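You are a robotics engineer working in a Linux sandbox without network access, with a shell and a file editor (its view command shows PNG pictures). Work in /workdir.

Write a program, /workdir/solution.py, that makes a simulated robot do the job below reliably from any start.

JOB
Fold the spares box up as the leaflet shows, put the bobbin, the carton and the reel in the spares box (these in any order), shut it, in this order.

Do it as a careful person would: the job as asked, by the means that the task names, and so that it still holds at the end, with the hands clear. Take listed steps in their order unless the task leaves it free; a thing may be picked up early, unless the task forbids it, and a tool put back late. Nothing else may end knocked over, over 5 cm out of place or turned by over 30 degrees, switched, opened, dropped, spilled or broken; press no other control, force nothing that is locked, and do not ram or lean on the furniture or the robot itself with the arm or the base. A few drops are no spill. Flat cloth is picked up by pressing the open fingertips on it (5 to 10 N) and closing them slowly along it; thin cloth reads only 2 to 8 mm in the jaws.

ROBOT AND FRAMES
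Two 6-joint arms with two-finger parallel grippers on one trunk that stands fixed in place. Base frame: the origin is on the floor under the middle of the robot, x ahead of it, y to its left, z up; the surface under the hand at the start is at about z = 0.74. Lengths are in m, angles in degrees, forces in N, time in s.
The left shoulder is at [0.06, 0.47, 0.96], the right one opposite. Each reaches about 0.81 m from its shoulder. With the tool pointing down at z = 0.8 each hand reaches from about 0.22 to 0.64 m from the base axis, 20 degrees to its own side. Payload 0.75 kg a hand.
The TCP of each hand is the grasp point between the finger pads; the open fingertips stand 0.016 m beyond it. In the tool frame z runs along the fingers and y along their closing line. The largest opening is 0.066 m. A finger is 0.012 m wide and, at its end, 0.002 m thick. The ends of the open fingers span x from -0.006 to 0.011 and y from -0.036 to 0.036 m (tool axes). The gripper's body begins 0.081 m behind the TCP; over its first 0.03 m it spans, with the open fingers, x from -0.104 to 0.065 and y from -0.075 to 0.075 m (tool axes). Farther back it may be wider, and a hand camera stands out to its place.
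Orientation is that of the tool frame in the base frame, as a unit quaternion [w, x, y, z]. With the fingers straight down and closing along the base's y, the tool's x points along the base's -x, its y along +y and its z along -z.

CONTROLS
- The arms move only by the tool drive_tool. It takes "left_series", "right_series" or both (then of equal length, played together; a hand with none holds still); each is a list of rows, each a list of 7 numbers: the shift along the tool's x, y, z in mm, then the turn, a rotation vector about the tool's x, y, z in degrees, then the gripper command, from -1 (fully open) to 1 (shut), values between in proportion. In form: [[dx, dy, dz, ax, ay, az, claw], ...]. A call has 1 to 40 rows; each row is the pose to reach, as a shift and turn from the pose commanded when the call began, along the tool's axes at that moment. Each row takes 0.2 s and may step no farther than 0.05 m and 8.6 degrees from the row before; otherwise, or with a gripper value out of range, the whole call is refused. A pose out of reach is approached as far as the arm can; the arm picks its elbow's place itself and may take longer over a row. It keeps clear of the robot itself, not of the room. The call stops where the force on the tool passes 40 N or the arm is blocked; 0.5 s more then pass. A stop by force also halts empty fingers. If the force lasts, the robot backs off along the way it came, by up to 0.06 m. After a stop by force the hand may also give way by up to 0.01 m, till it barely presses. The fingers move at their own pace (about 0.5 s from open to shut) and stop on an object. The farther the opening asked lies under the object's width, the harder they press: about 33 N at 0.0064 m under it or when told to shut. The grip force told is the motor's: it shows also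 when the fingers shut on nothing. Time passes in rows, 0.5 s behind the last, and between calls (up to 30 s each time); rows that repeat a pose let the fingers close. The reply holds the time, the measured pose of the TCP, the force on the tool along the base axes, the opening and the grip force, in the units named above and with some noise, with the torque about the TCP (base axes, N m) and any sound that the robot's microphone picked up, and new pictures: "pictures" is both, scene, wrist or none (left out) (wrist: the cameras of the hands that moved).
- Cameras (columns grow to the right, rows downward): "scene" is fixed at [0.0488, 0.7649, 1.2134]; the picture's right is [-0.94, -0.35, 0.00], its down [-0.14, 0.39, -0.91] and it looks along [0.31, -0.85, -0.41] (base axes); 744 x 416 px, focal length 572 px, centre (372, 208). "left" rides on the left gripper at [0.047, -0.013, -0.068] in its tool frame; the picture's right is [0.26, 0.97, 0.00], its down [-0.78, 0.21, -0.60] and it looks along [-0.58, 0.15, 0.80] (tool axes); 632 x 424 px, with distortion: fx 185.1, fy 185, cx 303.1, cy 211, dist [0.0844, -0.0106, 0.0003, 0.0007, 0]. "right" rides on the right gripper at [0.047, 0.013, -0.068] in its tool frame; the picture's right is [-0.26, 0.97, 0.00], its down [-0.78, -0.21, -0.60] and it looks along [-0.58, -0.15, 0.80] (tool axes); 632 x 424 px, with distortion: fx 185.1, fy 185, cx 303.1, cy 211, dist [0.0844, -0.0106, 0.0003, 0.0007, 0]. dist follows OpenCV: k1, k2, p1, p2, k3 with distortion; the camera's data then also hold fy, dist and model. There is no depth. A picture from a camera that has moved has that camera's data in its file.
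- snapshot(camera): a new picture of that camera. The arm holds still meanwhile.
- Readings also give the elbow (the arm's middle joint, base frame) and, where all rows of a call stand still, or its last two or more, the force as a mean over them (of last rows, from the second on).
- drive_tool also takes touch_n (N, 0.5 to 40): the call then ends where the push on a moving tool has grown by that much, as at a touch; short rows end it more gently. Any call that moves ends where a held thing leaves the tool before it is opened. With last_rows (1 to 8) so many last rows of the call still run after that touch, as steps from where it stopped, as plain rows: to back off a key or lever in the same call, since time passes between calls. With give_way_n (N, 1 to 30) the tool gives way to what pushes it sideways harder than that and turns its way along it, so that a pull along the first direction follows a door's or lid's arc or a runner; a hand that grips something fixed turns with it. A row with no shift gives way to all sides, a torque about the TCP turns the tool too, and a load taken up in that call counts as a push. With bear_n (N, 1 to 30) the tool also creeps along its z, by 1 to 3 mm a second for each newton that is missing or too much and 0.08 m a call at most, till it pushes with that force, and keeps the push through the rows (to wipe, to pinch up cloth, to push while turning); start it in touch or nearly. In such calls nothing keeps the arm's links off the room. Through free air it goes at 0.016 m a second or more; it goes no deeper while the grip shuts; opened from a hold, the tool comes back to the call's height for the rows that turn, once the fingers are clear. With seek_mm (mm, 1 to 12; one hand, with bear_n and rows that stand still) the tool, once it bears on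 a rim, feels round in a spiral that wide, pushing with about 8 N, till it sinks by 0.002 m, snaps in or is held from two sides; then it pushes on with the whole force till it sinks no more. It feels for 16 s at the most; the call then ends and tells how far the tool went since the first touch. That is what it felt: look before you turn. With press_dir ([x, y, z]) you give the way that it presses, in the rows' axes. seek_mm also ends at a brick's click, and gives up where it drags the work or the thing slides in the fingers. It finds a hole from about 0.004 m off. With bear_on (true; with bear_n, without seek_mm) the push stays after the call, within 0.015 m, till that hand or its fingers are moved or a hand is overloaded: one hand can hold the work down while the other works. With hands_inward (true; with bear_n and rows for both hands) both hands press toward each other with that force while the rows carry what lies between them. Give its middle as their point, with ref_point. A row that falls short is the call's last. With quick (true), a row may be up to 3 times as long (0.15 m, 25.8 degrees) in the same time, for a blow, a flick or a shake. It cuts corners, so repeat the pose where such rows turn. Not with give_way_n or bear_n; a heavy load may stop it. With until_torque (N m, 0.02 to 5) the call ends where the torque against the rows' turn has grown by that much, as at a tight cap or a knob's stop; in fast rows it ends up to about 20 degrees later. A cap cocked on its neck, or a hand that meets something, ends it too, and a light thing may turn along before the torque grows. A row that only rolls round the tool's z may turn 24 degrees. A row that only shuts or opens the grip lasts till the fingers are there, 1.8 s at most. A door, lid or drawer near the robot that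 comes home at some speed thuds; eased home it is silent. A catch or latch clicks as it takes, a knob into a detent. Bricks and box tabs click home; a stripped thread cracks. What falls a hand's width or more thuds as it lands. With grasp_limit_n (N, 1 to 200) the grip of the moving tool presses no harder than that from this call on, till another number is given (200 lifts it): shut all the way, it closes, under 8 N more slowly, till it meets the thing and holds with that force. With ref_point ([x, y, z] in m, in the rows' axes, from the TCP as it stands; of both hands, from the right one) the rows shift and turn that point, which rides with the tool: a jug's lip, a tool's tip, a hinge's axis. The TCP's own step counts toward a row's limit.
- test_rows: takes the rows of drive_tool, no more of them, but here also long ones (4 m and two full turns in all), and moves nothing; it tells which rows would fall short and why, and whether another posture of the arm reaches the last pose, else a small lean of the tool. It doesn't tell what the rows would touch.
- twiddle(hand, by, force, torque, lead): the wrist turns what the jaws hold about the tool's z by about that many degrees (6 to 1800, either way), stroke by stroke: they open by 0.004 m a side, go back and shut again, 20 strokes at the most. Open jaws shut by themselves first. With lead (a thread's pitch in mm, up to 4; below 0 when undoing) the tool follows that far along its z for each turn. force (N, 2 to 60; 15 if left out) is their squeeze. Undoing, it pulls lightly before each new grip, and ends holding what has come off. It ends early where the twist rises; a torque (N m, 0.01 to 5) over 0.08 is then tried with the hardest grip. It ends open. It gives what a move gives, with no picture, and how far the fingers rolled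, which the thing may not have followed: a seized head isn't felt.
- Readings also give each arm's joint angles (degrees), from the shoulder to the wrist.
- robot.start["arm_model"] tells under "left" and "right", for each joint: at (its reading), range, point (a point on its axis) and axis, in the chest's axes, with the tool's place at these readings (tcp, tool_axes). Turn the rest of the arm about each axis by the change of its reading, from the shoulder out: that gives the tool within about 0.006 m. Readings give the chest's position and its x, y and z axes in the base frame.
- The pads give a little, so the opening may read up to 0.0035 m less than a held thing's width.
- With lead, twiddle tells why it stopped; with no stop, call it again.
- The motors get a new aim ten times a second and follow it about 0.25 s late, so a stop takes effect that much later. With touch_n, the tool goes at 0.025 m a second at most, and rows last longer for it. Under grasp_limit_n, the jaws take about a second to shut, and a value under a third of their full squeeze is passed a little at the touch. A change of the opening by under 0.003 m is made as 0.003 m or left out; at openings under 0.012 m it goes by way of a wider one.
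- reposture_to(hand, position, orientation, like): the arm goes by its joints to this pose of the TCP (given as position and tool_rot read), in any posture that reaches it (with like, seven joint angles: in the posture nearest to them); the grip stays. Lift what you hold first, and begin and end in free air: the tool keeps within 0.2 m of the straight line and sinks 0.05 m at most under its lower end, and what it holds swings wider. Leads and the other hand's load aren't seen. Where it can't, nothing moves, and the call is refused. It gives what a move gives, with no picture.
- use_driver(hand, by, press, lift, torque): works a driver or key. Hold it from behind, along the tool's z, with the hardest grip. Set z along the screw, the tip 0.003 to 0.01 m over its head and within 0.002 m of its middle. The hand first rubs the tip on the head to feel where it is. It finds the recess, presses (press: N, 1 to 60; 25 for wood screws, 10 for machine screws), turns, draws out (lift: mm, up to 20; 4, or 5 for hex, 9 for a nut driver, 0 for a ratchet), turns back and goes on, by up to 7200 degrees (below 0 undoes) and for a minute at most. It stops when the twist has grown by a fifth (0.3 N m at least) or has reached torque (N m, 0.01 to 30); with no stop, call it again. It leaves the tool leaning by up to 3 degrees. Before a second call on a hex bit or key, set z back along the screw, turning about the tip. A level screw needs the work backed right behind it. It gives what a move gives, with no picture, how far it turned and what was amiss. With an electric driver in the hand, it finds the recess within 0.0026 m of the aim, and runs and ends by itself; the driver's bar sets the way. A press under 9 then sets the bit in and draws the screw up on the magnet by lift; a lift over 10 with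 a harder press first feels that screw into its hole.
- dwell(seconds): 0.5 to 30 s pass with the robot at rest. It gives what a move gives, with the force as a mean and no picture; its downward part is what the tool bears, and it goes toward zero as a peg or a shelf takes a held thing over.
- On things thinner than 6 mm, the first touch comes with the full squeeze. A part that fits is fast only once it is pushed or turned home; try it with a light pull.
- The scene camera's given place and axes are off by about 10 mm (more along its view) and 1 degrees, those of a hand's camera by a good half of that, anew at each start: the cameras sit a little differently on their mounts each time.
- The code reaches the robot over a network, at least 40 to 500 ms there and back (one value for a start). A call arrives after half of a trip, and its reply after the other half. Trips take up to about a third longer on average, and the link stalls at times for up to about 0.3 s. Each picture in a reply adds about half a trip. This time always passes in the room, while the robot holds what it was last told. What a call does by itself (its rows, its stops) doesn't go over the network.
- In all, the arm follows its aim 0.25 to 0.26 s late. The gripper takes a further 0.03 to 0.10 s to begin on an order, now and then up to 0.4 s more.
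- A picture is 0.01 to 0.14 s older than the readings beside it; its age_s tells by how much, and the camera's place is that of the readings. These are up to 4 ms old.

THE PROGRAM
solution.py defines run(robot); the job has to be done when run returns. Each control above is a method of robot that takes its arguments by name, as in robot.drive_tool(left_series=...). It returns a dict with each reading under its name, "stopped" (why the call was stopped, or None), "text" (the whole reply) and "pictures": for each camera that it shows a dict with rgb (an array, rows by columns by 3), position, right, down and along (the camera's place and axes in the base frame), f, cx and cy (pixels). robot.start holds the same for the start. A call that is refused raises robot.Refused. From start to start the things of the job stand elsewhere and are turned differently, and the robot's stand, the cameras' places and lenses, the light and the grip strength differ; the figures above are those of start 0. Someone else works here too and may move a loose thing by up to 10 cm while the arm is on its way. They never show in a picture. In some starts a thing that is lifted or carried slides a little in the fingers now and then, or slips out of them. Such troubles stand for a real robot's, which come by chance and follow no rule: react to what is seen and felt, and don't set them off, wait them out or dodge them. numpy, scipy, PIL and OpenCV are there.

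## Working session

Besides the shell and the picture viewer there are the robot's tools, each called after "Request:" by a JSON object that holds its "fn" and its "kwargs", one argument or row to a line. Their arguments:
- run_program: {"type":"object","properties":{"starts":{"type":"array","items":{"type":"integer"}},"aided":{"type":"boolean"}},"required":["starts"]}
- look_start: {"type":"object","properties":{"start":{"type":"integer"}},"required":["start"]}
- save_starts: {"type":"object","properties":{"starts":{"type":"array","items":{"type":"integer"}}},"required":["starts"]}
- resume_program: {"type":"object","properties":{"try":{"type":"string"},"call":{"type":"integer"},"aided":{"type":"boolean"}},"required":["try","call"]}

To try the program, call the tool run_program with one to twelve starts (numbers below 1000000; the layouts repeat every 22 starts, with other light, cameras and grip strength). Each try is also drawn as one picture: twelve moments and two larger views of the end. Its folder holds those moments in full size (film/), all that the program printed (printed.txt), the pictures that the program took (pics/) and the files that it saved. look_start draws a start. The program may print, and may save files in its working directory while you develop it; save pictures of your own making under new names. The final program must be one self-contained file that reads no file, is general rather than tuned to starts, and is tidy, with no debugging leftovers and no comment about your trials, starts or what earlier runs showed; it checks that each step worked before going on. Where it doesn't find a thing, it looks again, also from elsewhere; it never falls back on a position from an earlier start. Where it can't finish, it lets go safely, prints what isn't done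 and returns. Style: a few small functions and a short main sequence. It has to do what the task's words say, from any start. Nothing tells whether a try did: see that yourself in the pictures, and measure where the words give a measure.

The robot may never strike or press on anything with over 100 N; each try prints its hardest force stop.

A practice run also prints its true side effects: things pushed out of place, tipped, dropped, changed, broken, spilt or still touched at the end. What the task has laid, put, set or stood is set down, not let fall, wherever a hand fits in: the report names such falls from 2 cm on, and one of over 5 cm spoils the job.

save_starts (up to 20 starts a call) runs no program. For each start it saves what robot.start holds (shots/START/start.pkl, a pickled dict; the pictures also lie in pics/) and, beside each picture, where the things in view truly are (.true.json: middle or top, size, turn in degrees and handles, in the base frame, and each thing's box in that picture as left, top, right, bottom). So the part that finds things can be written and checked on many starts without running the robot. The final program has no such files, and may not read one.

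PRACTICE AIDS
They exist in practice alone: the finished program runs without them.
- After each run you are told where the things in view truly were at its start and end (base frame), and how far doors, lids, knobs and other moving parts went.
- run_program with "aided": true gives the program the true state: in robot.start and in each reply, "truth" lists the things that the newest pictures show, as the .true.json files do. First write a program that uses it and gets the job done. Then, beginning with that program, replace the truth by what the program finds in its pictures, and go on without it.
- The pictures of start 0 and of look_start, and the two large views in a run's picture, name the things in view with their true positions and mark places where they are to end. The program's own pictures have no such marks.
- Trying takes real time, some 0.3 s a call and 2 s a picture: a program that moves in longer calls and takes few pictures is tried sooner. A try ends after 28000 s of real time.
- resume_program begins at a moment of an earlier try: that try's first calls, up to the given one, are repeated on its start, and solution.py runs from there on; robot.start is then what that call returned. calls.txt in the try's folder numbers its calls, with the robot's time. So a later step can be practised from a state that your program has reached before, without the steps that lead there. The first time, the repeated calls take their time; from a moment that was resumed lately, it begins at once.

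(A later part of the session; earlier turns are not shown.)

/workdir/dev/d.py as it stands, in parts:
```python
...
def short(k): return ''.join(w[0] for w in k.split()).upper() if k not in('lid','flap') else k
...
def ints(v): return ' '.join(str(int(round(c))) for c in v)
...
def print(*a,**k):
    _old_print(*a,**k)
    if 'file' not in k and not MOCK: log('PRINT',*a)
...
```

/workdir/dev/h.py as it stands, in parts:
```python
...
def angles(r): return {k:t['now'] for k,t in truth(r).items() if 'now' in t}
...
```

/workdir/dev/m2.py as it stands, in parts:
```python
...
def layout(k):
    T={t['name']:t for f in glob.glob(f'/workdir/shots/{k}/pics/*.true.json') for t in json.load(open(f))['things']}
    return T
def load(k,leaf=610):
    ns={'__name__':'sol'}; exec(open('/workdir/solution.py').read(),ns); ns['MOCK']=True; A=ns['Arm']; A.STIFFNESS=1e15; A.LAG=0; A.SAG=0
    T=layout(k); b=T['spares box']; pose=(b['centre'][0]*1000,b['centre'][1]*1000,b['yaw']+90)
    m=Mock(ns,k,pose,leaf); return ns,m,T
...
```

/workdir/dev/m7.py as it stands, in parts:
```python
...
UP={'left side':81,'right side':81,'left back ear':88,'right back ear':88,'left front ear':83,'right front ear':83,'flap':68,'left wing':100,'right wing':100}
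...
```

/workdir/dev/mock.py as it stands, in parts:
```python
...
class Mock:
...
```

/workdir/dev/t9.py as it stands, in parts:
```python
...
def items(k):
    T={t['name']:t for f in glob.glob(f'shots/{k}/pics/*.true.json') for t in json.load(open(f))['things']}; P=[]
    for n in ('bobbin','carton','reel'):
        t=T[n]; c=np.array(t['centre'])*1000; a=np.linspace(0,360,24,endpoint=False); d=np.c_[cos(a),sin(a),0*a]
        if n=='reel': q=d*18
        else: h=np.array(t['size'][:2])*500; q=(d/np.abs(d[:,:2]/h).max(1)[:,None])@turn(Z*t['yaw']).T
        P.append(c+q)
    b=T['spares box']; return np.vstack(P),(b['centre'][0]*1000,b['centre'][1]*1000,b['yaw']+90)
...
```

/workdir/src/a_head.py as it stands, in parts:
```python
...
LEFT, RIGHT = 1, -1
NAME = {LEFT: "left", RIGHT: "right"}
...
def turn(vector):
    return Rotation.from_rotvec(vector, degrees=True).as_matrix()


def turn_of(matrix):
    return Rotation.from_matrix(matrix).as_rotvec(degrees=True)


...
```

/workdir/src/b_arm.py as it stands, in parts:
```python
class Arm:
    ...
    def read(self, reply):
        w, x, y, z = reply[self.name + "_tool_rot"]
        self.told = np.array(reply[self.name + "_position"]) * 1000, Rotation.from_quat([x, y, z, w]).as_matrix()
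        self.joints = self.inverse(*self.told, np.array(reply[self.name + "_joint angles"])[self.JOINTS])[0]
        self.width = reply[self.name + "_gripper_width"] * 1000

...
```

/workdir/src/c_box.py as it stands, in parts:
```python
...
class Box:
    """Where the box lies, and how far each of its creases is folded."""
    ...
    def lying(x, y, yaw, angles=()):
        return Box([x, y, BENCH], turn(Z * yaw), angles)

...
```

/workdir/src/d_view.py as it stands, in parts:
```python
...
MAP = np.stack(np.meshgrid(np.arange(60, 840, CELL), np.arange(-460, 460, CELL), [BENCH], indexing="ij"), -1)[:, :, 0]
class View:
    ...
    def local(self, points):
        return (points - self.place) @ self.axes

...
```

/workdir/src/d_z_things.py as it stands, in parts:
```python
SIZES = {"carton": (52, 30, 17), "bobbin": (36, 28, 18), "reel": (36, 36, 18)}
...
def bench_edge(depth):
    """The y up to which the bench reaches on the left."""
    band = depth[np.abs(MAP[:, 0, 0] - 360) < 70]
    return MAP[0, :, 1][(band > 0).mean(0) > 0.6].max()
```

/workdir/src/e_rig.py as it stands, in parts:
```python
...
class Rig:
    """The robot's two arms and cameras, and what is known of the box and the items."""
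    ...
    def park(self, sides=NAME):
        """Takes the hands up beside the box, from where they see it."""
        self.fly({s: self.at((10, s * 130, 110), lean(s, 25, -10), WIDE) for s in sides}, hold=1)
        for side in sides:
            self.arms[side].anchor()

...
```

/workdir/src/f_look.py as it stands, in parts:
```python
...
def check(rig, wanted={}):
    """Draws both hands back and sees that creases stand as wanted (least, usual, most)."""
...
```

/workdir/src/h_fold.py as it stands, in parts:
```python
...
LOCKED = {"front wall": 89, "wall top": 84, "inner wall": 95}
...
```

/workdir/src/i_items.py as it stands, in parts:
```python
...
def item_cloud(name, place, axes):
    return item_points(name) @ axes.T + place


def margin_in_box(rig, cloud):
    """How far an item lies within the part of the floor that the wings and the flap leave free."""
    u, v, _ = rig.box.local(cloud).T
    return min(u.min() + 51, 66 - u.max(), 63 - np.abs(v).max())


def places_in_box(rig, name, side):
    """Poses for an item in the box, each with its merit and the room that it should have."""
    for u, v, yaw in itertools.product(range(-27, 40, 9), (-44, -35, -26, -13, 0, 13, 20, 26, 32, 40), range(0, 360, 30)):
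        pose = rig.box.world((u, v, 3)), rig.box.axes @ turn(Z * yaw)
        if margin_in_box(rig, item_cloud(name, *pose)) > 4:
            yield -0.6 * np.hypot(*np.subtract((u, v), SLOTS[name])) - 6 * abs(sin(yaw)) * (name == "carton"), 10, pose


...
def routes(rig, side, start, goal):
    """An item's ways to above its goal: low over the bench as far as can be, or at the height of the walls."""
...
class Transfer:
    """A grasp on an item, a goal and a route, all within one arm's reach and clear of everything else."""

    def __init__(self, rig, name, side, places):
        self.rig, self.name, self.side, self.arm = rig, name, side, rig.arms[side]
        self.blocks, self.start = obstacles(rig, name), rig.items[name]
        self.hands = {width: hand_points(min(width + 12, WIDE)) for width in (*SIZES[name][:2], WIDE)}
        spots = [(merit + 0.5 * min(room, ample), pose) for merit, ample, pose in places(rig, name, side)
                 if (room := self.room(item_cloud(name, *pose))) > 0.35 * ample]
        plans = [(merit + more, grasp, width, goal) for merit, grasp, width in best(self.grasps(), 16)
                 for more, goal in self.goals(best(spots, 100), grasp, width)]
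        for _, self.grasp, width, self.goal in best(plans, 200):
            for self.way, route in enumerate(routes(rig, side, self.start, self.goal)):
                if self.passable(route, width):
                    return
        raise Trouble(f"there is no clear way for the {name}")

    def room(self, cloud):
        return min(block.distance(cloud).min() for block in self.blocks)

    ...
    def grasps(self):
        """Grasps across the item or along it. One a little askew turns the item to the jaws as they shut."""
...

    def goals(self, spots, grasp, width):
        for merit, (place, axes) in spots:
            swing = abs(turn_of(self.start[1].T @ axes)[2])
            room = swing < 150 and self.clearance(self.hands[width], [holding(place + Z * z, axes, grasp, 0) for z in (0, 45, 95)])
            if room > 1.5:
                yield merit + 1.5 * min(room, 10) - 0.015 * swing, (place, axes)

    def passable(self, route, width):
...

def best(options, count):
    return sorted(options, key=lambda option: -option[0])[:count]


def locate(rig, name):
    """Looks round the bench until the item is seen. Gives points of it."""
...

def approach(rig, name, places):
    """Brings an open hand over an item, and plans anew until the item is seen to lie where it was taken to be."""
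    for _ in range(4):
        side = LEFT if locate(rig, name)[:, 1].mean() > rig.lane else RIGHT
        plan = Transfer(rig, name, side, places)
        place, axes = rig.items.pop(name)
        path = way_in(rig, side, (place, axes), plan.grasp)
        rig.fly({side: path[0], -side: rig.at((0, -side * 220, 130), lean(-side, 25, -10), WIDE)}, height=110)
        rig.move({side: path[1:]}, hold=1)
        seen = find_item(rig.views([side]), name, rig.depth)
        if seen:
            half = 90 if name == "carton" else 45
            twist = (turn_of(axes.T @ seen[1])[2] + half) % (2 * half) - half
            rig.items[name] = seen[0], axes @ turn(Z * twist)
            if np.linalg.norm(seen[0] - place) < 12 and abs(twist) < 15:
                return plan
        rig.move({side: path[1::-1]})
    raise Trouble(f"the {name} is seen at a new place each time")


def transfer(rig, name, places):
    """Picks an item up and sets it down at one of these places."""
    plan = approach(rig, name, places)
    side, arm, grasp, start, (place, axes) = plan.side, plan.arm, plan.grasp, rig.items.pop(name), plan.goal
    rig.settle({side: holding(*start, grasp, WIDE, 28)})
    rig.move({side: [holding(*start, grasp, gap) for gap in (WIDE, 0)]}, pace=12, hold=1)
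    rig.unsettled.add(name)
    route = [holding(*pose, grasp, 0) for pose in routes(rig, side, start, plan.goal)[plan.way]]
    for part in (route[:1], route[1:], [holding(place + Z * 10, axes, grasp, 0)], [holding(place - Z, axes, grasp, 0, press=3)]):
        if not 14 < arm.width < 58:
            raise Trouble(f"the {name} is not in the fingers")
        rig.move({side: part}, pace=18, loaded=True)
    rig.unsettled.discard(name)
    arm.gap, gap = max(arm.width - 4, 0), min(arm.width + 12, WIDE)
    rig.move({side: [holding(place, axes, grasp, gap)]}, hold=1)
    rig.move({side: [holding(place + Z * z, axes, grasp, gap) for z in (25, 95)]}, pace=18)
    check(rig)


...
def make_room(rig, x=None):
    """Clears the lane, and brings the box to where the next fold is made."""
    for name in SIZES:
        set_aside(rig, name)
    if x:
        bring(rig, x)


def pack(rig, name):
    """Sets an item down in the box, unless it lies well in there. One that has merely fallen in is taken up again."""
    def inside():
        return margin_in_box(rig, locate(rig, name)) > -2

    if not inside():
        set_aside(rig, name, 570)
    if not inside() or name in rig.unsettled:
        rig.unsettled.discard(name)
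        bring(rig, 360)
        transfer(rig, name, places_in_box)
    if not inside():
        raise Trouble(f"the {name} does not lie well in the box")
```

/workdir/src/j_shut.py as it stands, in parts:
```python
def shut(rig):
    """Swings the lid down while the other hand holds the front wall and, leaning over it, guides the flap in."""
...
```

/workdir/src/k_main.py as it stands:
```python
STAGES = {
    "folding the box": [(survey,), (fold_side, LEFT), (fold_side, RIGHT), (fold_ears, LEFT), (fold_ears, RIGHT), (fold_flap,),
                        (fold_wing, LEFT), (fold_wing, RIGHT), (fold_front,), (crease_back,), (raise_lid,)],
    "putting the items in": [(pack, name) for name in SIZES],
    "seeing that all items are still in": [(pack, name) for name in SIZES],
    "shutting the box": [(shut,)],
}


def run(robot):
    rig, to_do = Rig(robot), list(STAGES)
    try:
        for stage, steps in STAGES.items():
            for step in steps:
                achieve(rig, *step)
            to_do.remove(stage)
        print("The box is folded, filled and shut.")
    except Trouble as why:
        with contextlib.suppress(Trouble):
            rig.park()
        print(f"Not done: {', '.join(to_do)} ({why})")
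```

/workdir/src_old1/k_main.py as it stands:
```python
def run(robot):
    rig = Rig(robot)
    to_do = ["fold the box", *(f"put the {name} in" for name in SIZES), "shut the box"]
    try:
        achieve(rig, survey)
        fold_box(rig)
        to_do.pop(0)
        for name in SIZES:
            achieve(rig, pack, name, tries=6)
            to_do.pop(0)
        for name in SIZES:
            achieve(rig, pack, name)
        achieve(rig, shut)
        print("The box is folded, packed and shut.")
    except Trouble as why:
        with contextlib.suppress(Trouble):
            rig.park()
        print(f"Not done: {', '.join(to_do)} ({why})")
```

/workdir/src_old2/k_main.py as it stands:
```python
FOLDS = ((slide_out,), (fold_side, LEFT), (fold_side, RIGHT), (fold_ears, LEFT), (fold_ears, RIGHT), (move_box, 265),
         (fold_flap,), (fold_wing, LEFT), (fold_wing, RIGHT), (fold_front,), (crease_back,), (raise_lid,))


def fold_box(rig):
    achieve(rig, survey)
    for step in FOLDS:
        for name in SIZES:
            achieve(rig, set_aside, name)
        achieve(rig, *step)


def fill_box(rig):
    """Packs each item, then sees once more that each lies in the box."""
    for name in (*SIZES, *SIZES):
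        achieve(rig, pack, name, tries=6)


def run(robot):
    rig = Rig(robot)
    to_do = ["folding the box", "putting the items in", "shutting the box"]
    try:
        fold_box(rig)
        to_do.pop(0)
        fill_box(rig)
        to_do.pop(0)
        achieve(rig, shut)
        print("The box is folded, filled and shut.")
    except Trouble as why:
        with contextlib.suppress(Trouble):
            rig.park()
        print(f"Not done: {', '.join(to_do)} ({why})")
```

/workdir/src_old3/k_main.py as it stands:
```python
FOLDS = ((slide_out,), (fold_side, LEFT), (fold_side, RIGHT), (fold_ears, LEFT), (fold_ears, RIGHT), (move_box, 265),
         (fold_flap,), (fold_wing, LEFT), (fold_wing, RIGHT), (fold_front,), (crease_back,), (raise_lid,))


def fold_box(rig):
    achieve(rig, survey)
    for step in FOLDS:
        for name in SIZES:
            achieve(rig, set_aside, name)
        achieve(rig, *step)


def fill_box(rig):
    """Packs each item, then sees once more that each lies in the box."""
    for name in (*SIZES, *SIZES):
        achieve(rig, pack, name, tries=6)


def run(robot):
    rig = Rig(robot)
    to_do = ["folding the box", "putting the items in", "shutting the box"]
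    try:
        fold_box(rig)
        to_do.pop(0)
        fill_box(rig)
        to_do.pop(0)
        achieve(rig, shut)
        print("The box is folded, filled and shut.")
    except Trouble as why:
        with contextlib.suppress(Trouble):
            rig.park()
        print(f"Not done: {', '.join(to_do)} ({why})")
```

```bash
cd /workdir && ./b dev/d.py && cat > dev/m8.py <<'P'
import sys,time; sys.path.insert(0,'/workdir/dev')
from m2 import *
ns,_,_=load(0); globals().update({a:b for a,b in ns.items() if not a.startswith('__') and a not in('load','print','log')})
def state(run,i):
    k=int(run.split('start')[1]); m=Mock(ns,k%22,(0,0,0)); m.start=pickle.load(open(f'/workdir/runs/{run}/start.pkl','rb')); g=Rig(m)
    st=pickle.load(open(f'/workdir/runs/{run}/states.pkl','rb'))[i]
    g.box=Box(**st['box']); g.items=st['items']; g.depth,g.lane,g.near=st['lane']
    for h in NAME: g.arms[h].__dict__.update(st['arms'][h])
    return g
if __name__=='__main__':
    g=state('056_start49',-2); print({n:(ints(g.box.local(p[0])[:2]),round(turn_of(p[1])[2])) for n,p in g.items.items()},{short(k):round(v) for k,v in g.box.angles.items()})
    p=Transfer(g,'bobbin',LEFT,places_in_box); print(g.box.local(p.goal[0]))
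    for merit,grasp,width in best(p.grasps(),40): print(round(merit,1),width,f"tilt{np.degrees(np.arcsin(grasp[2,0])):.0f} gy{np.degrees(np.arctan2(grasp[0,1],grasp[1,1])):.0f}",end=' | ')
    spots = [(merit + 0.5 * min(room, ample), pose) for merit, ample, pose in places_in_box(g,'bobbin',LEFT) if (room := p.room(item_cloud('bobbin', *pose))) > 0.35 * ample]
    print(len(spots),[(round(m),ints(g.box.local(q[0])[:2]),round(turn_of(q[1])[2])) for m,q in best(spots,24)])
P
python3 dev/m8.py
```

```text
{'bobbin': ('-51 278', -67), 'reel': ('32 -171', 0), 'carton': ('12 20', 2)} {'FW': 90, 'WT': 84, 'IW': 95, 'BW': 49, 'lid': 21, 'flap': 70, 'LS': 92, 'LFE': 85, 'LBE': 93, 'LW': 101, 'RS': 90, 'RFE': 84, 'RBE': 91, 'RW': 100}
[ -9. -26.   3.]
13.7 28 tilt0 gy0 | 13.1 28 tilt12 gy0 | 12.7 28 tilt-12 gy0 | 12.5 28 tilt0 gy-180 | 12.4 28 tilt24 gy0 | 12.0 28 tilt12 gy-180 | 11.8 28 tilt24 gy-180 | 11.7 28 tilt-12 gy-180 | 11.7 28 tilt36 gy0 | 11.6 36 tilt0 gy-90 | 11.5 28 tilt-24 gy0 | 11.5 28 tilt36 gy-180 | 11.1 36 tilt12 gy-90 | 11.0 36 tilt0 gy90 | 10.9 28 tilt-24 gy-180 | 10.6 36 tilt-12 gy-90 | 10.4 36 tilt24 gy-90 | 10.3 28 tilt-36 gy0 | 10.2 28 tilt-36 gy-180 | 10.1 36 tilt-12 gy90 | 9.8 36 tilt36 gy-90 | 9.3 36 tilt-24 gy90 | 8.5 36 tilt-36 gy90 | 7.8 36 tilt-24 gy-90 | 7.6 28 tilt0 gy-25 | 7.1 28 tilt0 gy25 | 6.9 28 tilt12 gy-25 | 6.8 28 tilt-12 gy-25 | 6.5 28 tilt12 gy25 | 6.4 28 tilt0 gy-155 | 6.2 28 tilt24 gy-25 | 6.1 28 tilt-12 gy25 | 6.0 28 tilt12 gy-155 | 5.9 28 tilt24 gy25 | 5.6 28 tilt24 gy-155 | 5.5 28 tilt-24 gy-25 | 5.5 28 tilt-12 gy-155 | 5.2 28 tilt12 gy155 | 5.2 28 tilt36 gy25 | 5.1 28 tilt36 gy-155 | 202 [(-21, '-27 -13', 2), (-21, '-27 -13', -178), (-22, '-18 -13', -178), (-22, '-18 -13', 2), (-22, '-18 -13', 152), (-22, '-18 -13', -28), (-24, '-9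 -13', -178), (-24, '-9 -13', 2), (-26, '-27 -26', 2), (-26, '-27 -26', 92), (-26, '-27 -26', -178), (-26, '-27 -26', -88), (-27, '0 -13', -178), (-27, '0 -13', 2), (-27, '-18 -26', 2), (-27, '-18 -26', 62), (-27, '-18 -26', 92), (-27, '-18 -26', 152), (-27, '-18 -26', -178), (-27, '-18 -26', -118), (-27, '-18 -26', -88), (-27, '-18 -26', -28), (-27, '-18 -26', 32), (-27, '-18 -26', -148)]
```

```bash
cd /workdir && cp -r src src_old4 && sed -n 12,79p src/d_z_things.py
```

```text
        beyond = np.maximum(self.low - local, local - self.high)
        return np.linalg.norm(np.maximum(beyond, 0), axis=-1) + np.minimum(beyond.max(-1), 0)


def item_points(name, shrink=0):
    """Points round an item's sides, with the origin under its middle."""
    length, width, height = SIZES[name]
    around = np.arange(0, 360, 15)
    ring = np.c_[cos(around), sin(around)]
    if name != "reel":
        ring /= np.abs(ring).max(1)[:, None]
    ring *= length / 2 - shrink, width / 2 - shrink
    return np.vstack([np.c_[ring, np.full(len(ring), z)] for z in (height - shrink, height / 2, 2 * shrink)])


def item_colour(view, name):
    """The pixels that have an item's colour (green, copper or blue), with the glare and the print among them."""
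    red, green, blue = np.moveaxis(view.colour, 2, 0)
    own = {"carton": (green - red > 0.17) & (green - blue > -0.06), "bobbin": (view.tint > 0.8) & (green - blue > 0.2),
           "reel": (blue - red > 0.5) & (blue - green > 0.4)}[name]
    own = np.uint8(own & view.inside & (view.colour.max(2) > -1.3))
    patch = np.ones((2 * int(11 * view.focal[0] / max(view.place[2] - BENCH, 100)) + 1,) * 2)
    own |= ((red > 0.2) | (view.log[..., 0] > 5.52)) & (view.tint > 0.1) & (cv2.dilate(own, patch) > 0)
    return np.float32(cv2.morphologyEx(own, cv2.MORPH_CLOSE, patch))


def find_item(views, name, depth):
    """Where an item lies (place and axes), or None. It is a small patch of its colour that stands alone on the bench."""
    masks = [item_colour(view, name) for view in views]
    plains = [(view.ground + view.card) * (1 - mask) for view, mask in zip(views, masks)]
    votes, others = (sum(view.plan(image, 12) * view.steep(MAP) for view, image in zip(views, images)) for images in (masks, plains))
    share = votes / (votes + others + 0.2)
    middle, inner, outer = (cv2.boxFilter(share, -1, (n, n), normalize=False) for n in (5, 19, 27))
    alone = (middle / 25 - (outer - inner) / 90) * (depth > (30 if name == "reel" else 10)) * (MAP[..., 0] > 190)
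    if alone.max() < 0.5:
        return None
    if name == "bobbin":
        masks = [np.maximum(mask, 0.7 * cv2.dilate(mask, np.ones((13, 13))) * (view.colour.max(2) < -0.6)) for view, mask in zip(views, masks)]
        plains = [plain * (mask == 0) for plain, mask in zip(plains, masks)]
    place, yaw, points = MAP.reshape(-1, 3)[alone.argmax()], 0, item_points(name, 2)
    if name == "reel":
        points = points[points[:, 2] > 12] + Z
    for reach, swing in ((14, 82), (4, 10)):
        shifts = np.linspace(-reach, reach, 9)
        places = place + np.array([(x, y, 0) for x in shifts for y in shifts])
        yaws = yaw + np.linspace(-swing, swing, 13)
        cloud = (places[:, None, None] + np.einsum("aij,pj->api", turn(yaws[:, None] * Z), points)).reshape(-1, len(points), 3)
        scores = sum(view.sample(cv2.GaussianBlur(mask - plain, (0, 0), 1.5), view.pixels(cloud)).mean(1)
                     for view, mask, plain in zip(views, masks, plains))
        place, yaw = places[scores.argmax() // len(yaws)], yaws[scores.argmax() % len(yaws)]
    return place, turn(Z * yaw * (name != "reel"))


def bench_map(views):
    """For each cell of the map, how far it lies within the bare bench (or the card on it)."""
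    votes = 0
    for view in views:
        light = view.colour.mean(2)
        bench = (light > -0.4) & (view.tint > -0.11) & (view.colour[..., 2] - view.colour[..., 1] < 0.09)
        votes = votes + view.plan(np.float32(view.inside & (light > -1.2)) * (2 * np.float32(bench) - 1))
    bench = cv2.morphologyEx(cv2.medianBlur(np.uint8(votes > 0), 5), cv2.MORPH_CLOSE, np.ones((21, 21)), borderValue=0)
    return cv2.distanceTransform(bench, cv2.DIST_L2, 5) * CELL


def bench_edge(depth):
    """The y up to which the bench reaches on the left."""
    band = depth[np.abs(MAP[:, 0, 0] - 360) < 70]
    return MAP[0, :, 1][(band > 0).mean(0) > 0.6].max()
```

```bash
cd /workdir && awk '/== pack carton/{f=1} f' runs/056_start56/log.txt | cut -c1-175 | grep -av "fly<" | head -50; grep -a -h "held thing left" runs/04[5-9]*/log.txt runs/056*/log.txt | grep -a "transfer<" | cut -c1-170
```

```text
== pack carton (resume at 295) spot 362 33 2
298 t536 approach<transfer l:e[2 1 0]F[0 -1 2]w65.7  
  item carton n1 err[2 0 0]
300 t537 settle<transfer l:e[1 1 -1]F[1 -2 3]w65.7 carton=(376,271,748,-142,0) 
301 t540 transfer<pack l:e[3 0 1]F[-1 -1 2]w0.0  
PRINT Went wrong: pack carton: the carton is not in the fingers
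302 t542 let_go l:e[0 1 -3]F[4 -2 -4]w0.0  
  see [353] d[-1 0 0] err[-3.1  0.2  0.3] 
  plan carton 374 268 tilt12 gy90 way1 -> 378 60 -28 6s
309 t558 approach<transfer l:e[2 1 -2]F[1 0 3]w65.9 box[3 0 0]  
  item carton n1 err[0 0 0]
311 t560 settle<transfer l:e[1 2 -3]F[1 -1 2]w65.9 box[3 0 0]  
312 t563 transfer<pack l:e[1 1 0]F[-1 1 3]w51.0 box[3 0 0]  
313 t564 transfer<pack l:e[1 1 -1]F[-1 -1 -4]w51.0 box[3 0 0] carton=(375,272,779,-141,1) 
314 t569 transfer<pack l:e[-1 -1 1]F[-5 7 1]w51.0 box[3 0 0] carton=(379,61,810,154,0) 
315 t570 transfer<pack l:e[-2 0 0]F[-1 1 2]w51.0 box[3 0 0] carton=(379,63,761,153,1) 
316 t571 transfer<pack l:e[-1 0 1]F[-1 1 9]w51.0 box[3 0 0] carton=(379,63,751,153,0) 
317 t572 transfer<pack l:e[-2 1 -2]F[-4 6 1]w63.0 box[3 0 0]  
318 t574 transfer<pack l:e[-2 -2 -5]F[-1 -1 -3]w63.0 box[3 0 0]  
  see [349] d[0 0 0] err[-3.1 -0.1  0.2] 
  plan bobbin 352 301 tilt24 gy0 way1 -> 343 32 62 5s
== pack bobbin (resume at 321) spot 361 33 2
324 t588 approach<transfer l:e[1 -2 -1]F[1 0 3]w65.9 box[3 0 0]  
  item bobbin n1 err[3 2 -1]
326 t589 settle<transfer l:e[1 -2 -1]F[1 0 4]w65.9 box[3 0 0]  
327 t592 transfer<pack l:e[-1 0 -1]F[1 1 7]w27.3 box[3 0 0]  
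328 t594 transfer<pack l:e[-2 3 -1]F[2 0 0]w0.0 box[3 0 0] bobbin=(352,311,749,37,0) stopped in row 2 (left hand): the held thing left the tool; the commanded pose is now the 
PRINT Went wrong: pack bobbin: stopped in row 2 (left hand): the held thing left the tool; the commanded pose is now the measured one
329 t595 let_go l:e[2 1 0]F[0 -1 -4]w0.0 box[3 0 0]  
  see [371] d[0 0 0] err[-3.6 -0.3  0.3] 
  plan bobbin 353 306 tilt24 gy0 way1 -> 343 32 62 5s
335 t607 approach<transfer l:e[-1 -1 -1]F[1 0 3]w65.9 box[4 0 0]  
  item bobbin n1 err[3 1 -1]
337 t608 settle<transfer l:e[-1 -1 0]F[2 -1 3]w65.9 box[4 0 0]  
338 t612 transfer<pack l:e[-1 0 -1]F[-2 2 4]w27.1 box[4 0 0]  
339 t612 transfer<pack l:e[-2 3 -1]F[3 -1 -5]w27.1 box[4 0 0] bobbin=(351,314,780,37,0) 
340 t617 transfer<pack l:e[3 1 -4]F[-5 5 0]w27.1 box[4 0 0] bobbin=(348,36,806,63,1) 
341 t618 transfer<pack l:e[0 2 -5]F[1 -1 2]w27.1 box[4 0 0] bobbin=(346,37,757,63,1) 
342 t619 transfer<pack l:e[1 0 0]F[-7 9 14]w27.1 box[4 0 0] bobbin=(346,36,752,62,0) 
343 t620 transfer<pack l:e[0 2 -6]F[2 -1 2]w39.1 box[4 0 0]  
344 t622 transfer<pack l:e[2 2 -6]F[-1 0 -4]w39.1 box[4 0 0]  
  see [346] d[0 0 0] err[-3.9 -0.3  0.3] 
  plan reel 402 -188 tilt0 gy-115 way1 -> 371 -2 2 3s
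== pack reel (resume at 347) spot 360 32 2
350 t634 approach<transfer r:e[-1 -1 1]F[2 1 3]w65.7 box[4 0 0]  
  item reel n1 err[-1 -1 0]
352 t636 settle<transfer r:e[-1 0 1]F[2 1 2]w65.7 box[4 0 0]  
353 t638 transfer<pack r:e[-1 -1 -3]F[-4 -3 3]w34.7 box[4 0 0]  
354 t640 transfer<pack r:e[-2 -2 -6]F[0 0 -5]w34.7 box[4 0 0] reel=(402,-186,778,-95,1) 
355 t643 transfer<pack r:e[5 -1 -4]F[-7 -9 1]w34.7 box[4 0 0] reel=(378,1,810,-94,0) 
42 t72 transfer<set_aside l:e[3 1 14]F[-1 0 3]w0.0 bobbin=(524,207,749,-1,0) stopped in row 1 (left hand): the held thing left the tool; the commanded pose is now the mea
378 t752 transfer<pack l:e[163 164 -31]F[2 0 0]w0.0 bobbin=(494,224,749,-14,0) stopped in row 1 (left hand): the held thing left the tool; the commanded pose is now the m
328 t594 transfer<pack l:e[-2 3 -1]F[2 0 0]w0.0 box[3 0 0] bobbin=(352,311,749,37,0) stopped in row 2 (left hand): the held thing left the tool; the commanded pose is now
```

```bash
cd /workdir && python3 - <<'P'
def sub(f,a,b):
    s=open(f).read(); assert s.count(a)==1,(f,a,s.count(a)); open(f,'w').write(s.replace(a,b))
f='src/i_items.py'
sub(f,'''        spots = [(merit + 0.5 * min(room, ample), pose) for merit, ample, pose in places(rig, name, side)
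                 if (room := self.room(item_cloud(name, *pose))) > 0.35 * ample]
        plans = [(merit + more, grasp, width, goal) for merit, grasp, width in best(self.grasps(), 16)
                 for more, goal in self.goals(best(spots, 100), grasp, width)]
        for _, self.grasp, width, self.goal in best(plans, 200):
            for self.way, route in enumerate(routes(rig, side, self.start, self.goal)):
                if self.passable(route, width):
                    return
''','''        grasps = best(self.grasps(), 24)
        spots = best((merit + 0.5 * min(room, ample), pose) for merit, ample, pose in places(rig, name, side)
                     if (room := self.room(item_cloud(name, *pose))) > 0.35 * ample)
        for first in range(0, len(spots), 100):
            plans = [(merit + more, grasp, width, goal) for merit, grasp, width in grasps
                     for more, goal in self.goals(spots[first:first + 100], grasp, width)]
            for _, self.grasp, width, self.goal in best(plans, 200):
                for self.way, route in enumerate(routes(rig, side, self.start, self.goal)):
                    if self.passable(route, width):
                        return
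''')
sub(f,'def best(options, count):','def best(options, count=None):')
sub(f,'itertools.product(range(-27, 40, 9), (-44','itertools.product((-33, *range(-27, 46, 9)), (-44')
sub(f,'''    return min(u.min() + 51, 66 - u.max(), 63 - np.abs(v).max())''','''    return min(u.min() + 56, 70 - u.max(), 67 - np.abs(v).max())''')
sub(f,'''item_cloud(name, *pose)) > 4:''','''item_cloud(name, *pose)) > 8:''')
sub(f,'''locate(rig, name)) > -2''','''locate(rig, name)) > -1''')
P
cat > dev/m9.py <<'P'
"""packing monte carlo with noise"""
import sys,time; sys.path.insert(0,'/workdir/dev')
from m7 import *
import m7
def go(seed,verbose=False):
    rs=np.random.RandomState(seed); k=seed%22
    T=layout(k); m=Mock(ns,k,(0,0,0)); rig=Rig(m)
    E=185 if k in(4,9,11,13,14,15,16,17) else 240 if k in (2,18,19,20) else 350 if k in(0,5,10,12) else 288
    rig.depth=np.maximum(np.minimum(E-MAP[...,1],MAP[...,0]-215),0); rig.lane=np.clip(bench_edge(rig.depth)-220,-45,25); rig.near=LEFT if rig.lane>0 else RIGHT
    b=T['spares box']; rig.box=Box.lying(b['centre'][0]*1000,b['centre'][1]*1000,b['yaw']+90)
    rig.items={n:(np.r_[np.array(T[n]['centre'][:2])*1000,740],turn([0,0,(T[n]['yaw']+rs.uniform(-90,90))*(n!='reel')])) for n in SIZES}
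    notes=[]
    def tr(rig,name,places):
        side=LEFT if locate(rig,name)[:,1].mean()>rig.lane else RIGHT
        t=time.time(); p=Transfer(rig,name,side,places); rig.items[name]=p.goal[0]*[1,1,0]+[*rs.normal(0,4.5,2),740],turn(Z*rs.normal(0,5)*(name!='reel'))@p.goal[1]
        if name=='reel': rig.items[name]=rig.items[name][0],np.eye(3)
        if places is places_in_box:
            notes.append(f"{name[:3]}({ints(rig.box.local(p.goal[0])[:2])} {turn_of(p.goal[1])[2]:.0f}){time.time()-t:.0f}s")
            if name=='bobbin' and rs.rand()<.3: rig.items[name]=rig.items[name][0],turn(Z*rs.uniform(0,180))
        else: notes.append(name[:3]+'>')
    ns['transfer']=tr; ns['bring']=lambda *a:0
    def achieve(f,*a):
        for i in range(4):
            try: return f(rig,*a)
            except Trouble as why: last=why; notes.append('!')
        raise last
    try:
        make_room(rig)
        rig.box=Box.lying(362+rs.normal(0,3),rig.lane+rs.normal(0,4),rs.normal(0,2),{**UP,**LOCKED,'back wall':48+rs.normal(0,2),'lid':19+rs.normal(0,3)})
        for n in [*SIZES]*2: achieve(pack,n)
        if verbose or '!' in notes: print(seed,'ok',*notes,flush=True)
        return True
    except Trouble as why: print(seed,k,why,'lane',rig.lane,*notes,{n[:3]:ints(np.r_[rig.box.local(p[0])[:2],turn_of(p[1])[2]]) for n,p in rig.items.items()},flush=True); return False
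if __name__=='__main__':
    t=time.time(); r=[go(s,len(sys.argv)>2) for s in eval(sys.argv[1])]; print(sum(r),'of',len(r),round(time.time()-t),'s')
P
./b dev/d.py; export OMP_NUM_THREADS=1 OPENBLAS_NUM_THREADS=1; (timeout 560 python3 dev/m9.py "range(0,22)" v > /tmp/mc1.txt 2>&1 &) ; timeout 560 python3 dev/m9.py "range(22,44)" > /tmp/mc2.txt 2>&1; sleep 15; cat /tmp/mc1.txt /tmp/mc2.txt | cut -c1-250
```

```text
0 ok car(27 26 -62)7s bob(-27 26 178)6s ree(0 -35 -62)5s
1 ok car> bob> car(27 26 178)6s bob(-27 26 -2)6s ree(0 -35 -2)5s
2 ok car(27 26 -2)5s bob(-27 26 -2)6s ree(0 -35 -2)6s
3 ok car> bob> car(27 26 -1)5s bob(-27 26 -1)5s ree(0 -35 -1)5s
4 ok car> bob> car(27 26 180)3s bob(-27 26 -90)4s ree(0 -35 -0)7s
5 ok car(27 20 -177)7s bob(-27 26 3)7s ree(0 -35 3)4s
6 ok car(27 26 -4)6s bob(-27 26 -4)6s ree(0 -35 -4)4s
7 ok car> car(27 26 -0)6s bob(-27 26 -0)6s ree(0 -35 -0)5s
8 ok car> bob> car(27 26 -177)5s bob(-27 26 -177)5s ree(0 -35 3)5s
9 ok car> bob> car(27 26 1)2s bob(-27 26 -89)4s ree(0 -35 1)8s
10 ok ree> car(27 26 -179)6s bob(-27 26 -179)6s ree(0 -35 1)6s
11 ok car> bob> car(27 26 180)3s bob(-27 26 -90)4s ree(0 -35 -0)9s
12 ok ree> car(27 26 30)5s bob(-27 26 0)5s ree(0 -35 30)5s
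13 ok car> bob> car(27 26 -2)2s bob(-27 26 -2)3s ree(0 -35 -2)8s
14 ok car> bob> car(27 26 -177)2s bob(-27 26 3)3s ree(0 -35 3)7s
15 ok bob> car> car(27 26 179)3s bob(-27 26 179)3s ree(0 -35 -1)7s
16 ok car> bob> car(27 26 -1)3s bob(-27 26 89)4s ree(0 -35 -1)6s
17 ok car> car(27 26 -0)3s bob(-27 26 90)3s ree(0 -35 -0)7s
18 ok ree> car(27 26 -1)5s bob(-27 26 -1)7s ree(0 -35 -1)6s
19 ok car(27 20 0)5s bob> bob(-27 26 -180)6s ree(0 -35 0)6s
20 ok car> car(27 26 -2)6s bob(-27 26 -92)6s ree(0 -35 -2)6s
21 ok car(18 20 177)6s bob> bob(-27 26 -93)5s ree(0 -35 -3)6s
22 of 22 446 s
22 of 22 440 s
```

```bash
cd /workdir && python3 - <<'P'
def sub(f,a,b):
    s=open(f).read(); assert s.count(a)==1,(f,a,s.count(a)); open(f,'w').write(s.replace(a,b))
f='src/i_items.py'
sub(f,'''    def __init__(self, rig, name, side, places):
''','''    def __init__(self, rig, name, side, choices):
''')
sub(f,'''        spots = best((merit + 0.5 * min(room, ample), pose) for merit, ample, pose in places(rig, name, side)
                     if (room := self.room(item_cloud(name, *pose))) > 0.35 * ample)
        for first in range(0, len(spots), 100):
            plans = [(merit + more, grasp, width, goal) for merit, grasp, width in grasps
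                     for more, goal in self.goals(spots[first:first + 100], grasp, width)]
            for''','''        for spots in self.spots(choices):
            plans = [(merit + more, grasp, width, goal) for merit, grasp, width in grasps for more, goal in self.goals(spots, grasp, width)]
            for''')
sub(f,'''    def goals(self, spots, grasp, width):''','''    def spots(self, choices):
        """Free places for the item, a hundred at a time and the best first."""
        for places in choices:
            spots = best((merit + 0.5 * min(room, ample), pose) for merit, ample, pose in places(self.rig, self.name, self.side)
                         if (room := self.room(item_cloud(self.name, *pose))) > 0.35 * ample)
            yield from (spots[first:first + 100] for first in range(0, len(spots), 100))

    def goals(self, spots, grasp, width):''')
sub(f,'def approach(rig, name, places):','def approach(rig, name, choices):')
sub(f,'plan = Transfer(rig, name, side, places)','plan = Transfer(rig, name, side, choices)')
sub(f,'''def transfer(rig, name, places):
    """Picks an item up and sets it down at one of these places."""
    plan = approach(rig, name, places)''','''def transfer(rig, name, *choices):
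    """Picks an item up and sets it down at the first kind of place that it can be taken to."""
    plan = approach(rig, name, choices)''')
sub(f,'transfer(rig, name, places_in_box)','transfer(rig, name, places_in_box, places_aside)')
open('src/k_main.py','w').write('''def fold_box(rig):
    for step in ((survey,), (fold_side, LEFT), (fold_side, RIGHT), (fold_ears, LEFT), (fold_ears, RIGHT), (fold_flap,),
                 (fold_wing, LEFT), (fold_wing, RIGHT), (fold_front,), (crease_back,), (raise_lid,)):
        achieve(rig, *step)


def fill_box(rig):
    """Puts the items in. The second round takes up any that had to wait, and sees that all are still in."""
    for name in SIZES:
        with contextlib.suppress(Trouble):
            achieve(rig, pack, name, tries=4)
    check(rig)
    for name in SIZES:
        achieve(rig, pack, name)


def shut_box(rig):
    achieve(rig, shut)


def run(robot):
    rig = Rig(robot)
    to_do = {"folding the box": fold_box, "putting the items in": fill_box, "shutting the box": shut_box}
    try:
        for stage in list(to_do):
            to_do[stage](rig)
            del to_do[stage]
        print("The box is folded, filled and shut.")
    except Trouble as why:
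        with contextlib.suppress(Trouble):
            rig.park()
        print(f"Not done: {', '.join(to_do)} ({why})")
''')
sub('dev/m9.py','def tr(rig,name,places):','def tr(rig,name,*places):')
sub('dev/m9.py','if places is places_in_box:','if p.goal[0][2]>741:')
sub('dev/m7.py','def tr(rig,name,places):','def tr(rig,name,*places):')
P
cat src/d_view.py
```

```text
CORNERS = np.array([[8.7, 33, 14.2], [8.7, -33, 14.2]])
CELL = 4.0
MAP = np.stack(np.meshgrid(np.arange(60, 840, CELL), np.arange(-460, 460, CELL), [BENCH], indexing="ij"), -1)[:, :, 0]


class View:
    """A hand camera's picture without its distortion, and where it was taken from."""

    def __init__(self, picture, arm):
        self.arm, self.joints = arm, arm.joints
        p, R, _ = arm.forward(arm.joints)
        axes = turn(turn_of(np.column_stack([picture["right"], picture["down"], picture["along"]])))
        self.seat = R.T @ (np.array(picture["position"]) * 1000 - p), R.T @ axes
        self.place, self.axes = self.stand(*arm.errors)
        self.focal = np.array([picture["f"], picture.get("fy", picture["f"])])
        self.centre = np.array([picture["cx"], picture["cy"]])
        K = np.array([[self.focal[0], 0, self.centre[0]], [0, self.focal[1], self.centre[1]], [0, 0, 1]])
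        lens = np.array(picture.get("dist", np.zeros(5)), float)
        rgb = cv2.undistort(np.ascontiguousarray(picture["rgb"]), K, lens).astype(np.float32)
        self.inside = cv2.erode(np.uint8(rgb.max(2) > 0), np.ones((7, 7)), borderValue=0) > 0
        self.log = np.log(cv2.GaussianBlur(rgb, (0, 0), 0.8) + 8)

    def stand(self, offsets, footing, mount):
        """The camera's true place and axes, if the arm is off by this much."""
        p, R = self.arm.true(self.joints + offsets, footing)
        return p + R @ (self.seat[0] + mount[:3]), R @ turn(mount[3:]) @ self.seat[1]

    def balance(self, bench):
        """Sorts the pixels by their colour relative to the bench's."""
        self.colour = self.log - np.float32(bench)
        self.tint = self.colour @ np.float32([2, -1, -1])
        self.ground = (self.inside & (self.colour.mean(2) > -0.75) & (self.tint < 0.175)).astype(np.float32)
        self.card = (self.inside & (self.tint >= 0.175)).astype(np.float32)
        rows, columns = np.indices(self.inside.shape)
        dip = -np.dstack([(np.dstack([columns, rows]) - self.centre) / self.focal, np.ones_like(rows)]) @ self.axes[2]
        area = ((self.place[2] - BENCH) / self.focal[0]) ** 2 / np.maximum(dip, 0.1) ** 3
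        self.sign = (self.card * (self.colour.mean(2) > -0.9) - self.ground) * np.float32(np.minimum(area, 8))
        return self

    def local(self, points):
        return (points - self.place) @ self.axes

    def pixels(self, points):
        local = self.local(points)
        return self.centre + self.focal * local[..., :2] / np.maximum(local[..., 2:], 1e-3)

    def sample(self, image, pixels):
        return cv2.remap(image, np.float32(pixels).clip(-99, 999), None, cv2.INTER_LINEAR)

    def plan(self, image, height=0):
        """An image of this view as a map of the bench."""
        return self.sample(image, self.pixels(MAP + Z * height))

    def steep(self, points):
        """Whether points on the bench are seen from well above."""
        return np.linalg.norm(points - self.place, axis=-1) < 2.1 * (self.place[2] - BENCH)

    def bench_colour(self):
        """The colour of the bright pixels in front of the robot that are less brown than the card."""
        near = (np.abs(MAP[..., 0] - 400) < 170) & (np.abs(MAP[..., 1]) < 260)
        colours = self.plan(self.log)[near & (self.plan(np.float32(self.inside)) > 0.99)]
        light = colours.mean(1)
        colours = colours[light > np.percentile(light, 95) - 0.4]
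        tint = colours @ [2, -1, -1]
        return np.median(colours[np.abs(tint - np.percentile(tint, 25)) < 0.12], axis=0)

    def hull(self, points):
        """Those points of a convex body that make its outline."""
        local = self.local(points)
        points = points[np.abs(local[:, :2]).max(1) < 3 * local[:, 2]]
        if len(points) < 3:
            return points[:0]
        return points[cv2.convexHull(np.float32(self.pixels(points)), returnPoints=False)[:, 0]]

    def cover(self, hulls):
        mask = np.zeros(self.inside.shape, np.uint8)
        for hull in hulls:
            if len(hull):
                cv2.fillConvexPoly(mask, np.int32(np.round(self.pixels(hull) * 16)), 1, shift=4)
        return mask

    def edges(self, box, reach):
        """Along the box's outline: how far off the card's edge is seen, and how a step would move the outline."""
        hulls = {name: self.hull(points) for name, points in box.solids().items()}
        names, points, normals = [], [], []
        for name, hull in hulls.items():
            corners = self.pixels(hull)
            sides = np.roll(corners, -1, 0) - corners
            ends = np.cumsum(np.linalg.norm(sides, axis=1))
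            if len(hull) > 2:
                at = np.interp(np.arange(2, ends[-1], 4), np.r_[0, ends], np.arange(len(ends) + 1))
                index = at.astype(int)
                points.append(hull[index] + (np.roll(hull, -1, 0) - hull)[index] * (at % 1)[:, None])
                normals.append(sides[index, ::-1] * [1, -1] / np.linalg.norm(sides[index], axis=1)[:, None])
                names += [name] * len(at)
        if not names:
            return np.zeros(0), np.zeros((0, 6 + len(HINGES)))
        names, points, normals = np.array(names), np.vstack(points), np.vstack(normals)
        along = np.arange(-reach - 3, reach + 4)
        lines = self.pixels(points)[:, None] + along[:, None] * normals[:, None]
        cover = self.sample(self.cover(hulls.values()), lines)
        free = ~cover[:, (along >= 2) & (along <= 5)].any(1)
        card, ground, tint = (self.sample(image, lines) for image in (self.card, self.ground, self.tint))
        found = (card[:, :-6] > 0.5) & (ground[:, 5:-1] > 0.5) & (ground[:, 6:] > 0.5)
        drop = tint[:, 2:-4] - tint[:, 4:-2]
        best = (found * drop * np.exp(-(along[3:-3] / reach) ** 2)).argmax(1).clip(1, 2 * reach - 1)
        before, peak, after = (drop[np.arange(len(best)), best + k] for k in (-1, 0, 1))
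        keep = free & found[np.arange(len(best)), best] & (peak > 0.06) & (peak >= np.maximum(before, after))
        misses = best - reach + 0.5 * (before - after) / np.minimum(before - 2 * peak + after, -1e-6)
        names, points, normals = names[keep], points[keep], normals[keep] * self.focal
        local = self.local(points)
        pull = np.c_[normals, -(normals * local[:, :2]).sum(1) / local[:, 2]] / local[:, 2:] @ self.axes.T
        slopes, frames = np.zeros((len(points), 6 + len(HINGES))), box.frames()
        for name in set(names):
            own = names == name
            slopes[own] = np.einsum("ijk,ik->ij", box.motions(name, points[own], frames), pull[own])
        return misses[keep], slopes


def fit(views, box, doubt, reaches=(20, 14, 9, 6, 4, 3, 3)):
    """Moves the box, by about as much as is in doubt, until its outline lies on the card's edges.

    Gives the box, the number of edge points that agree, and how well they fix each number of a step.
    """
    total, prior = np.zeros(len(doubt)), np.diag(1 / np.maximum(doubt, 1e-3) ** 2)
    for reach in reaches:
        misses, slopes = map(np.concatenate, zip(*(view.edges(box, reach) for view in views)))
        step, scale = np.zeros(len(doubt)), max(1.0, reach / 4)
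        for width in (3 * scale, 2 * scale, scale, scale):
            weights = 0.1 / scale ** 2 / (1 + ((misses - slopes @ step) / width) ** 2)
            known = slopes.T @ (slopes * weights[:, None])
            step = np.linalg.solve(known + prior, slopes.T @ (weights * misses) - prior @ total)
        box, total = box.changed(step), total + step
    return box, int((np.abs(misses - slopes @ step) < 1.5).sum()), known


def agreement(views, box):
    """Card less ground within the box's outline, in square mm of the bench behind it."""
    solids = box.solids().values()
    masks = [view.cover(map(view.hull, solids)) for view in views]
    return sum(cv2.mean(view.sign, mask)[0] * cv2.countNonZero(mask) for view, mask in zip(views, masks))


def search(views, box):
    """Shifts and turns the box for as long as that makes it cover clearly more card."""
    best = agreement(views, box)
    for size in (48, 24, 12):
        while True:
            moves = [Box.lying(*box.spot + np.multiply(step, (size, size, size / 3)), box.angles)
                     for step in itertools.product((-1, 0, 1), repeat=3)]
            scores = [agreement(views, move) for move in moves]
            if max(scores) <= best + 150 * len(views):
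                break
            box, best = moves[np.argmax(scores)], max(scores)
    return box


def refold(views, box, expected):
    """The box with some creases at the angles that suit the views, or as expected where the views do not tell."""
    def score(angles):
        return agreement(views, box.folded(angles)) - 3 * sum(abs(angles[name] - expected[name]) for name in angles)

    best = max(({name: angle * share for name, angle in expected.items()} for share in np.linspace(0, 1, 6)), key=score)
    for name in expected:
        best = max(({**best, name: angle} for angle in (expected[name], *range(0, 131, 10))), key=score)
    return box.folded(best)


def fingertips(views):
    """The directions in which one camera sees the near corners of its open fingertips."""
    view = views[0]
    rows, columns = np.nonzero(np.exp(np.max([each.colour.mean(2) for each in views], axis=0)) < 0.62)
    dark = (np.c_[columns, rows] - view.centre) / view.focal
    seen = []
    for corner in CORNERS:
        near, beyond = (bearing(point, *view.seat) for point in (corner, corner + [1, -np.sign(corner[1]), 0]))
        close = dark[np.linalg.norm(dark - near, axis=1) < 0.2]
        height = close @ unit(beyond - near)
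        seen.append(close[height > height.max() - 1 / view.focal[0]].mean(0))
    return np.array(seen)


def bearing(points, place, axes):
    local = (points - place) @ axes
    return local[..., :2] / local[..., 2:]


def calibrate(views, box):
    """Finds the errors of both arms and the blank's place from views of the flat blank.

    Gives the blank, and whether the views agree on it.
    """
    own = {view.arm: [each for each in views if each.arm is view.arm] for view in views}
    tips = {arm: fingertips(own[arm]) for arm in own}
    spread = np.repeat([2.5, 2.0, 0.4, 5.0, 0.6], [6, 3, 3, 3, 3])
    numbers = np.r_[box.spot, np.zeros(36)]

    def misses(numbers):
        box, errors = Box.lying(*numbers[:3]), dict(zip(own, numbers[3:].reshape(2, 3, 6)))
        out = []
        for view, seen, weight in sights:
            place, axes = view.stand(*errors[view.arm])
            D = view.axes @ axes.T
            out.append(weight @ np.r_[view.place + D @ (box.place - place) - seen.place, turn_of(D @ box.axes @ seen.axes.T)])
        for arm in own:
            (place, axes), mount = own[arm][0].seat, errors[arm][2]
            out += [(bearing(CORNERS, place + mount[:3], turn(mount[3:]) @ axes) - tips[arm]).ravel() / 0.004,
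                    errors[arm].ravel() / spread]
        return np.concatenate(out)

    for reaches in ((36, 30, 24, 18, 12, 8, 5, 3), (16, 10, 6, 4, 3), (6, 4, 3, 3)):
        sights = []
        for view in views:
            seen, count, known = fit([view], box, np.r_[20, 20, 20, 4, 4, 4, np.zeros(len(HINGES))], reaches)
            if count > 40:
                scatter = np.linalg.inv(3 * known[:6, :6] + 1e-4 * np.eye(6)) + np.diag(np.repeat([0.3, 0.08], 3) ** 2)
                sights.append((view, seen, np.linalg.cholesky(np.linalg.inv(scatter)).T))
        solution = least_squares(misses, numbers, x_scale="jac", loss="soft_l1", f_scale=3, max_nfev=10)
        numbers, box = solution.x, Box.lying(*solution.x[:3])
        for arm, errors in zip(own, numbers[3:].reshape(2, 3, 6)):
            arm.correct(errors)
        for view in views:
            view.place, view.axes = view.stand(*view.arm.errors)
    agree = [view for (view, _, _), miss in zip(sights, solution.fun[:6 * len(sights)].reshape(-1, 6)) if np.abs(miss).max() < 4]
    return box, all(sum(view in agree for view in own[arm]) >= 4 for arm in own)
```

```bash
cd /workdir && sed -i '/^    check(rig)$/d' src/k_main.py && ./b dev/d.py && timeout 500 python3 dev/m4.py "[5]" 2>&1 | tail -3
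```

```text
268 shut [1]  leaf=11
The box is folded, filled and shut.
5 301 76 -20 656 car w30 t12 r1>(27 26) | bob w28 t0 r1>(-27 26) | ree w36 t0S r1>(0 -35)
```

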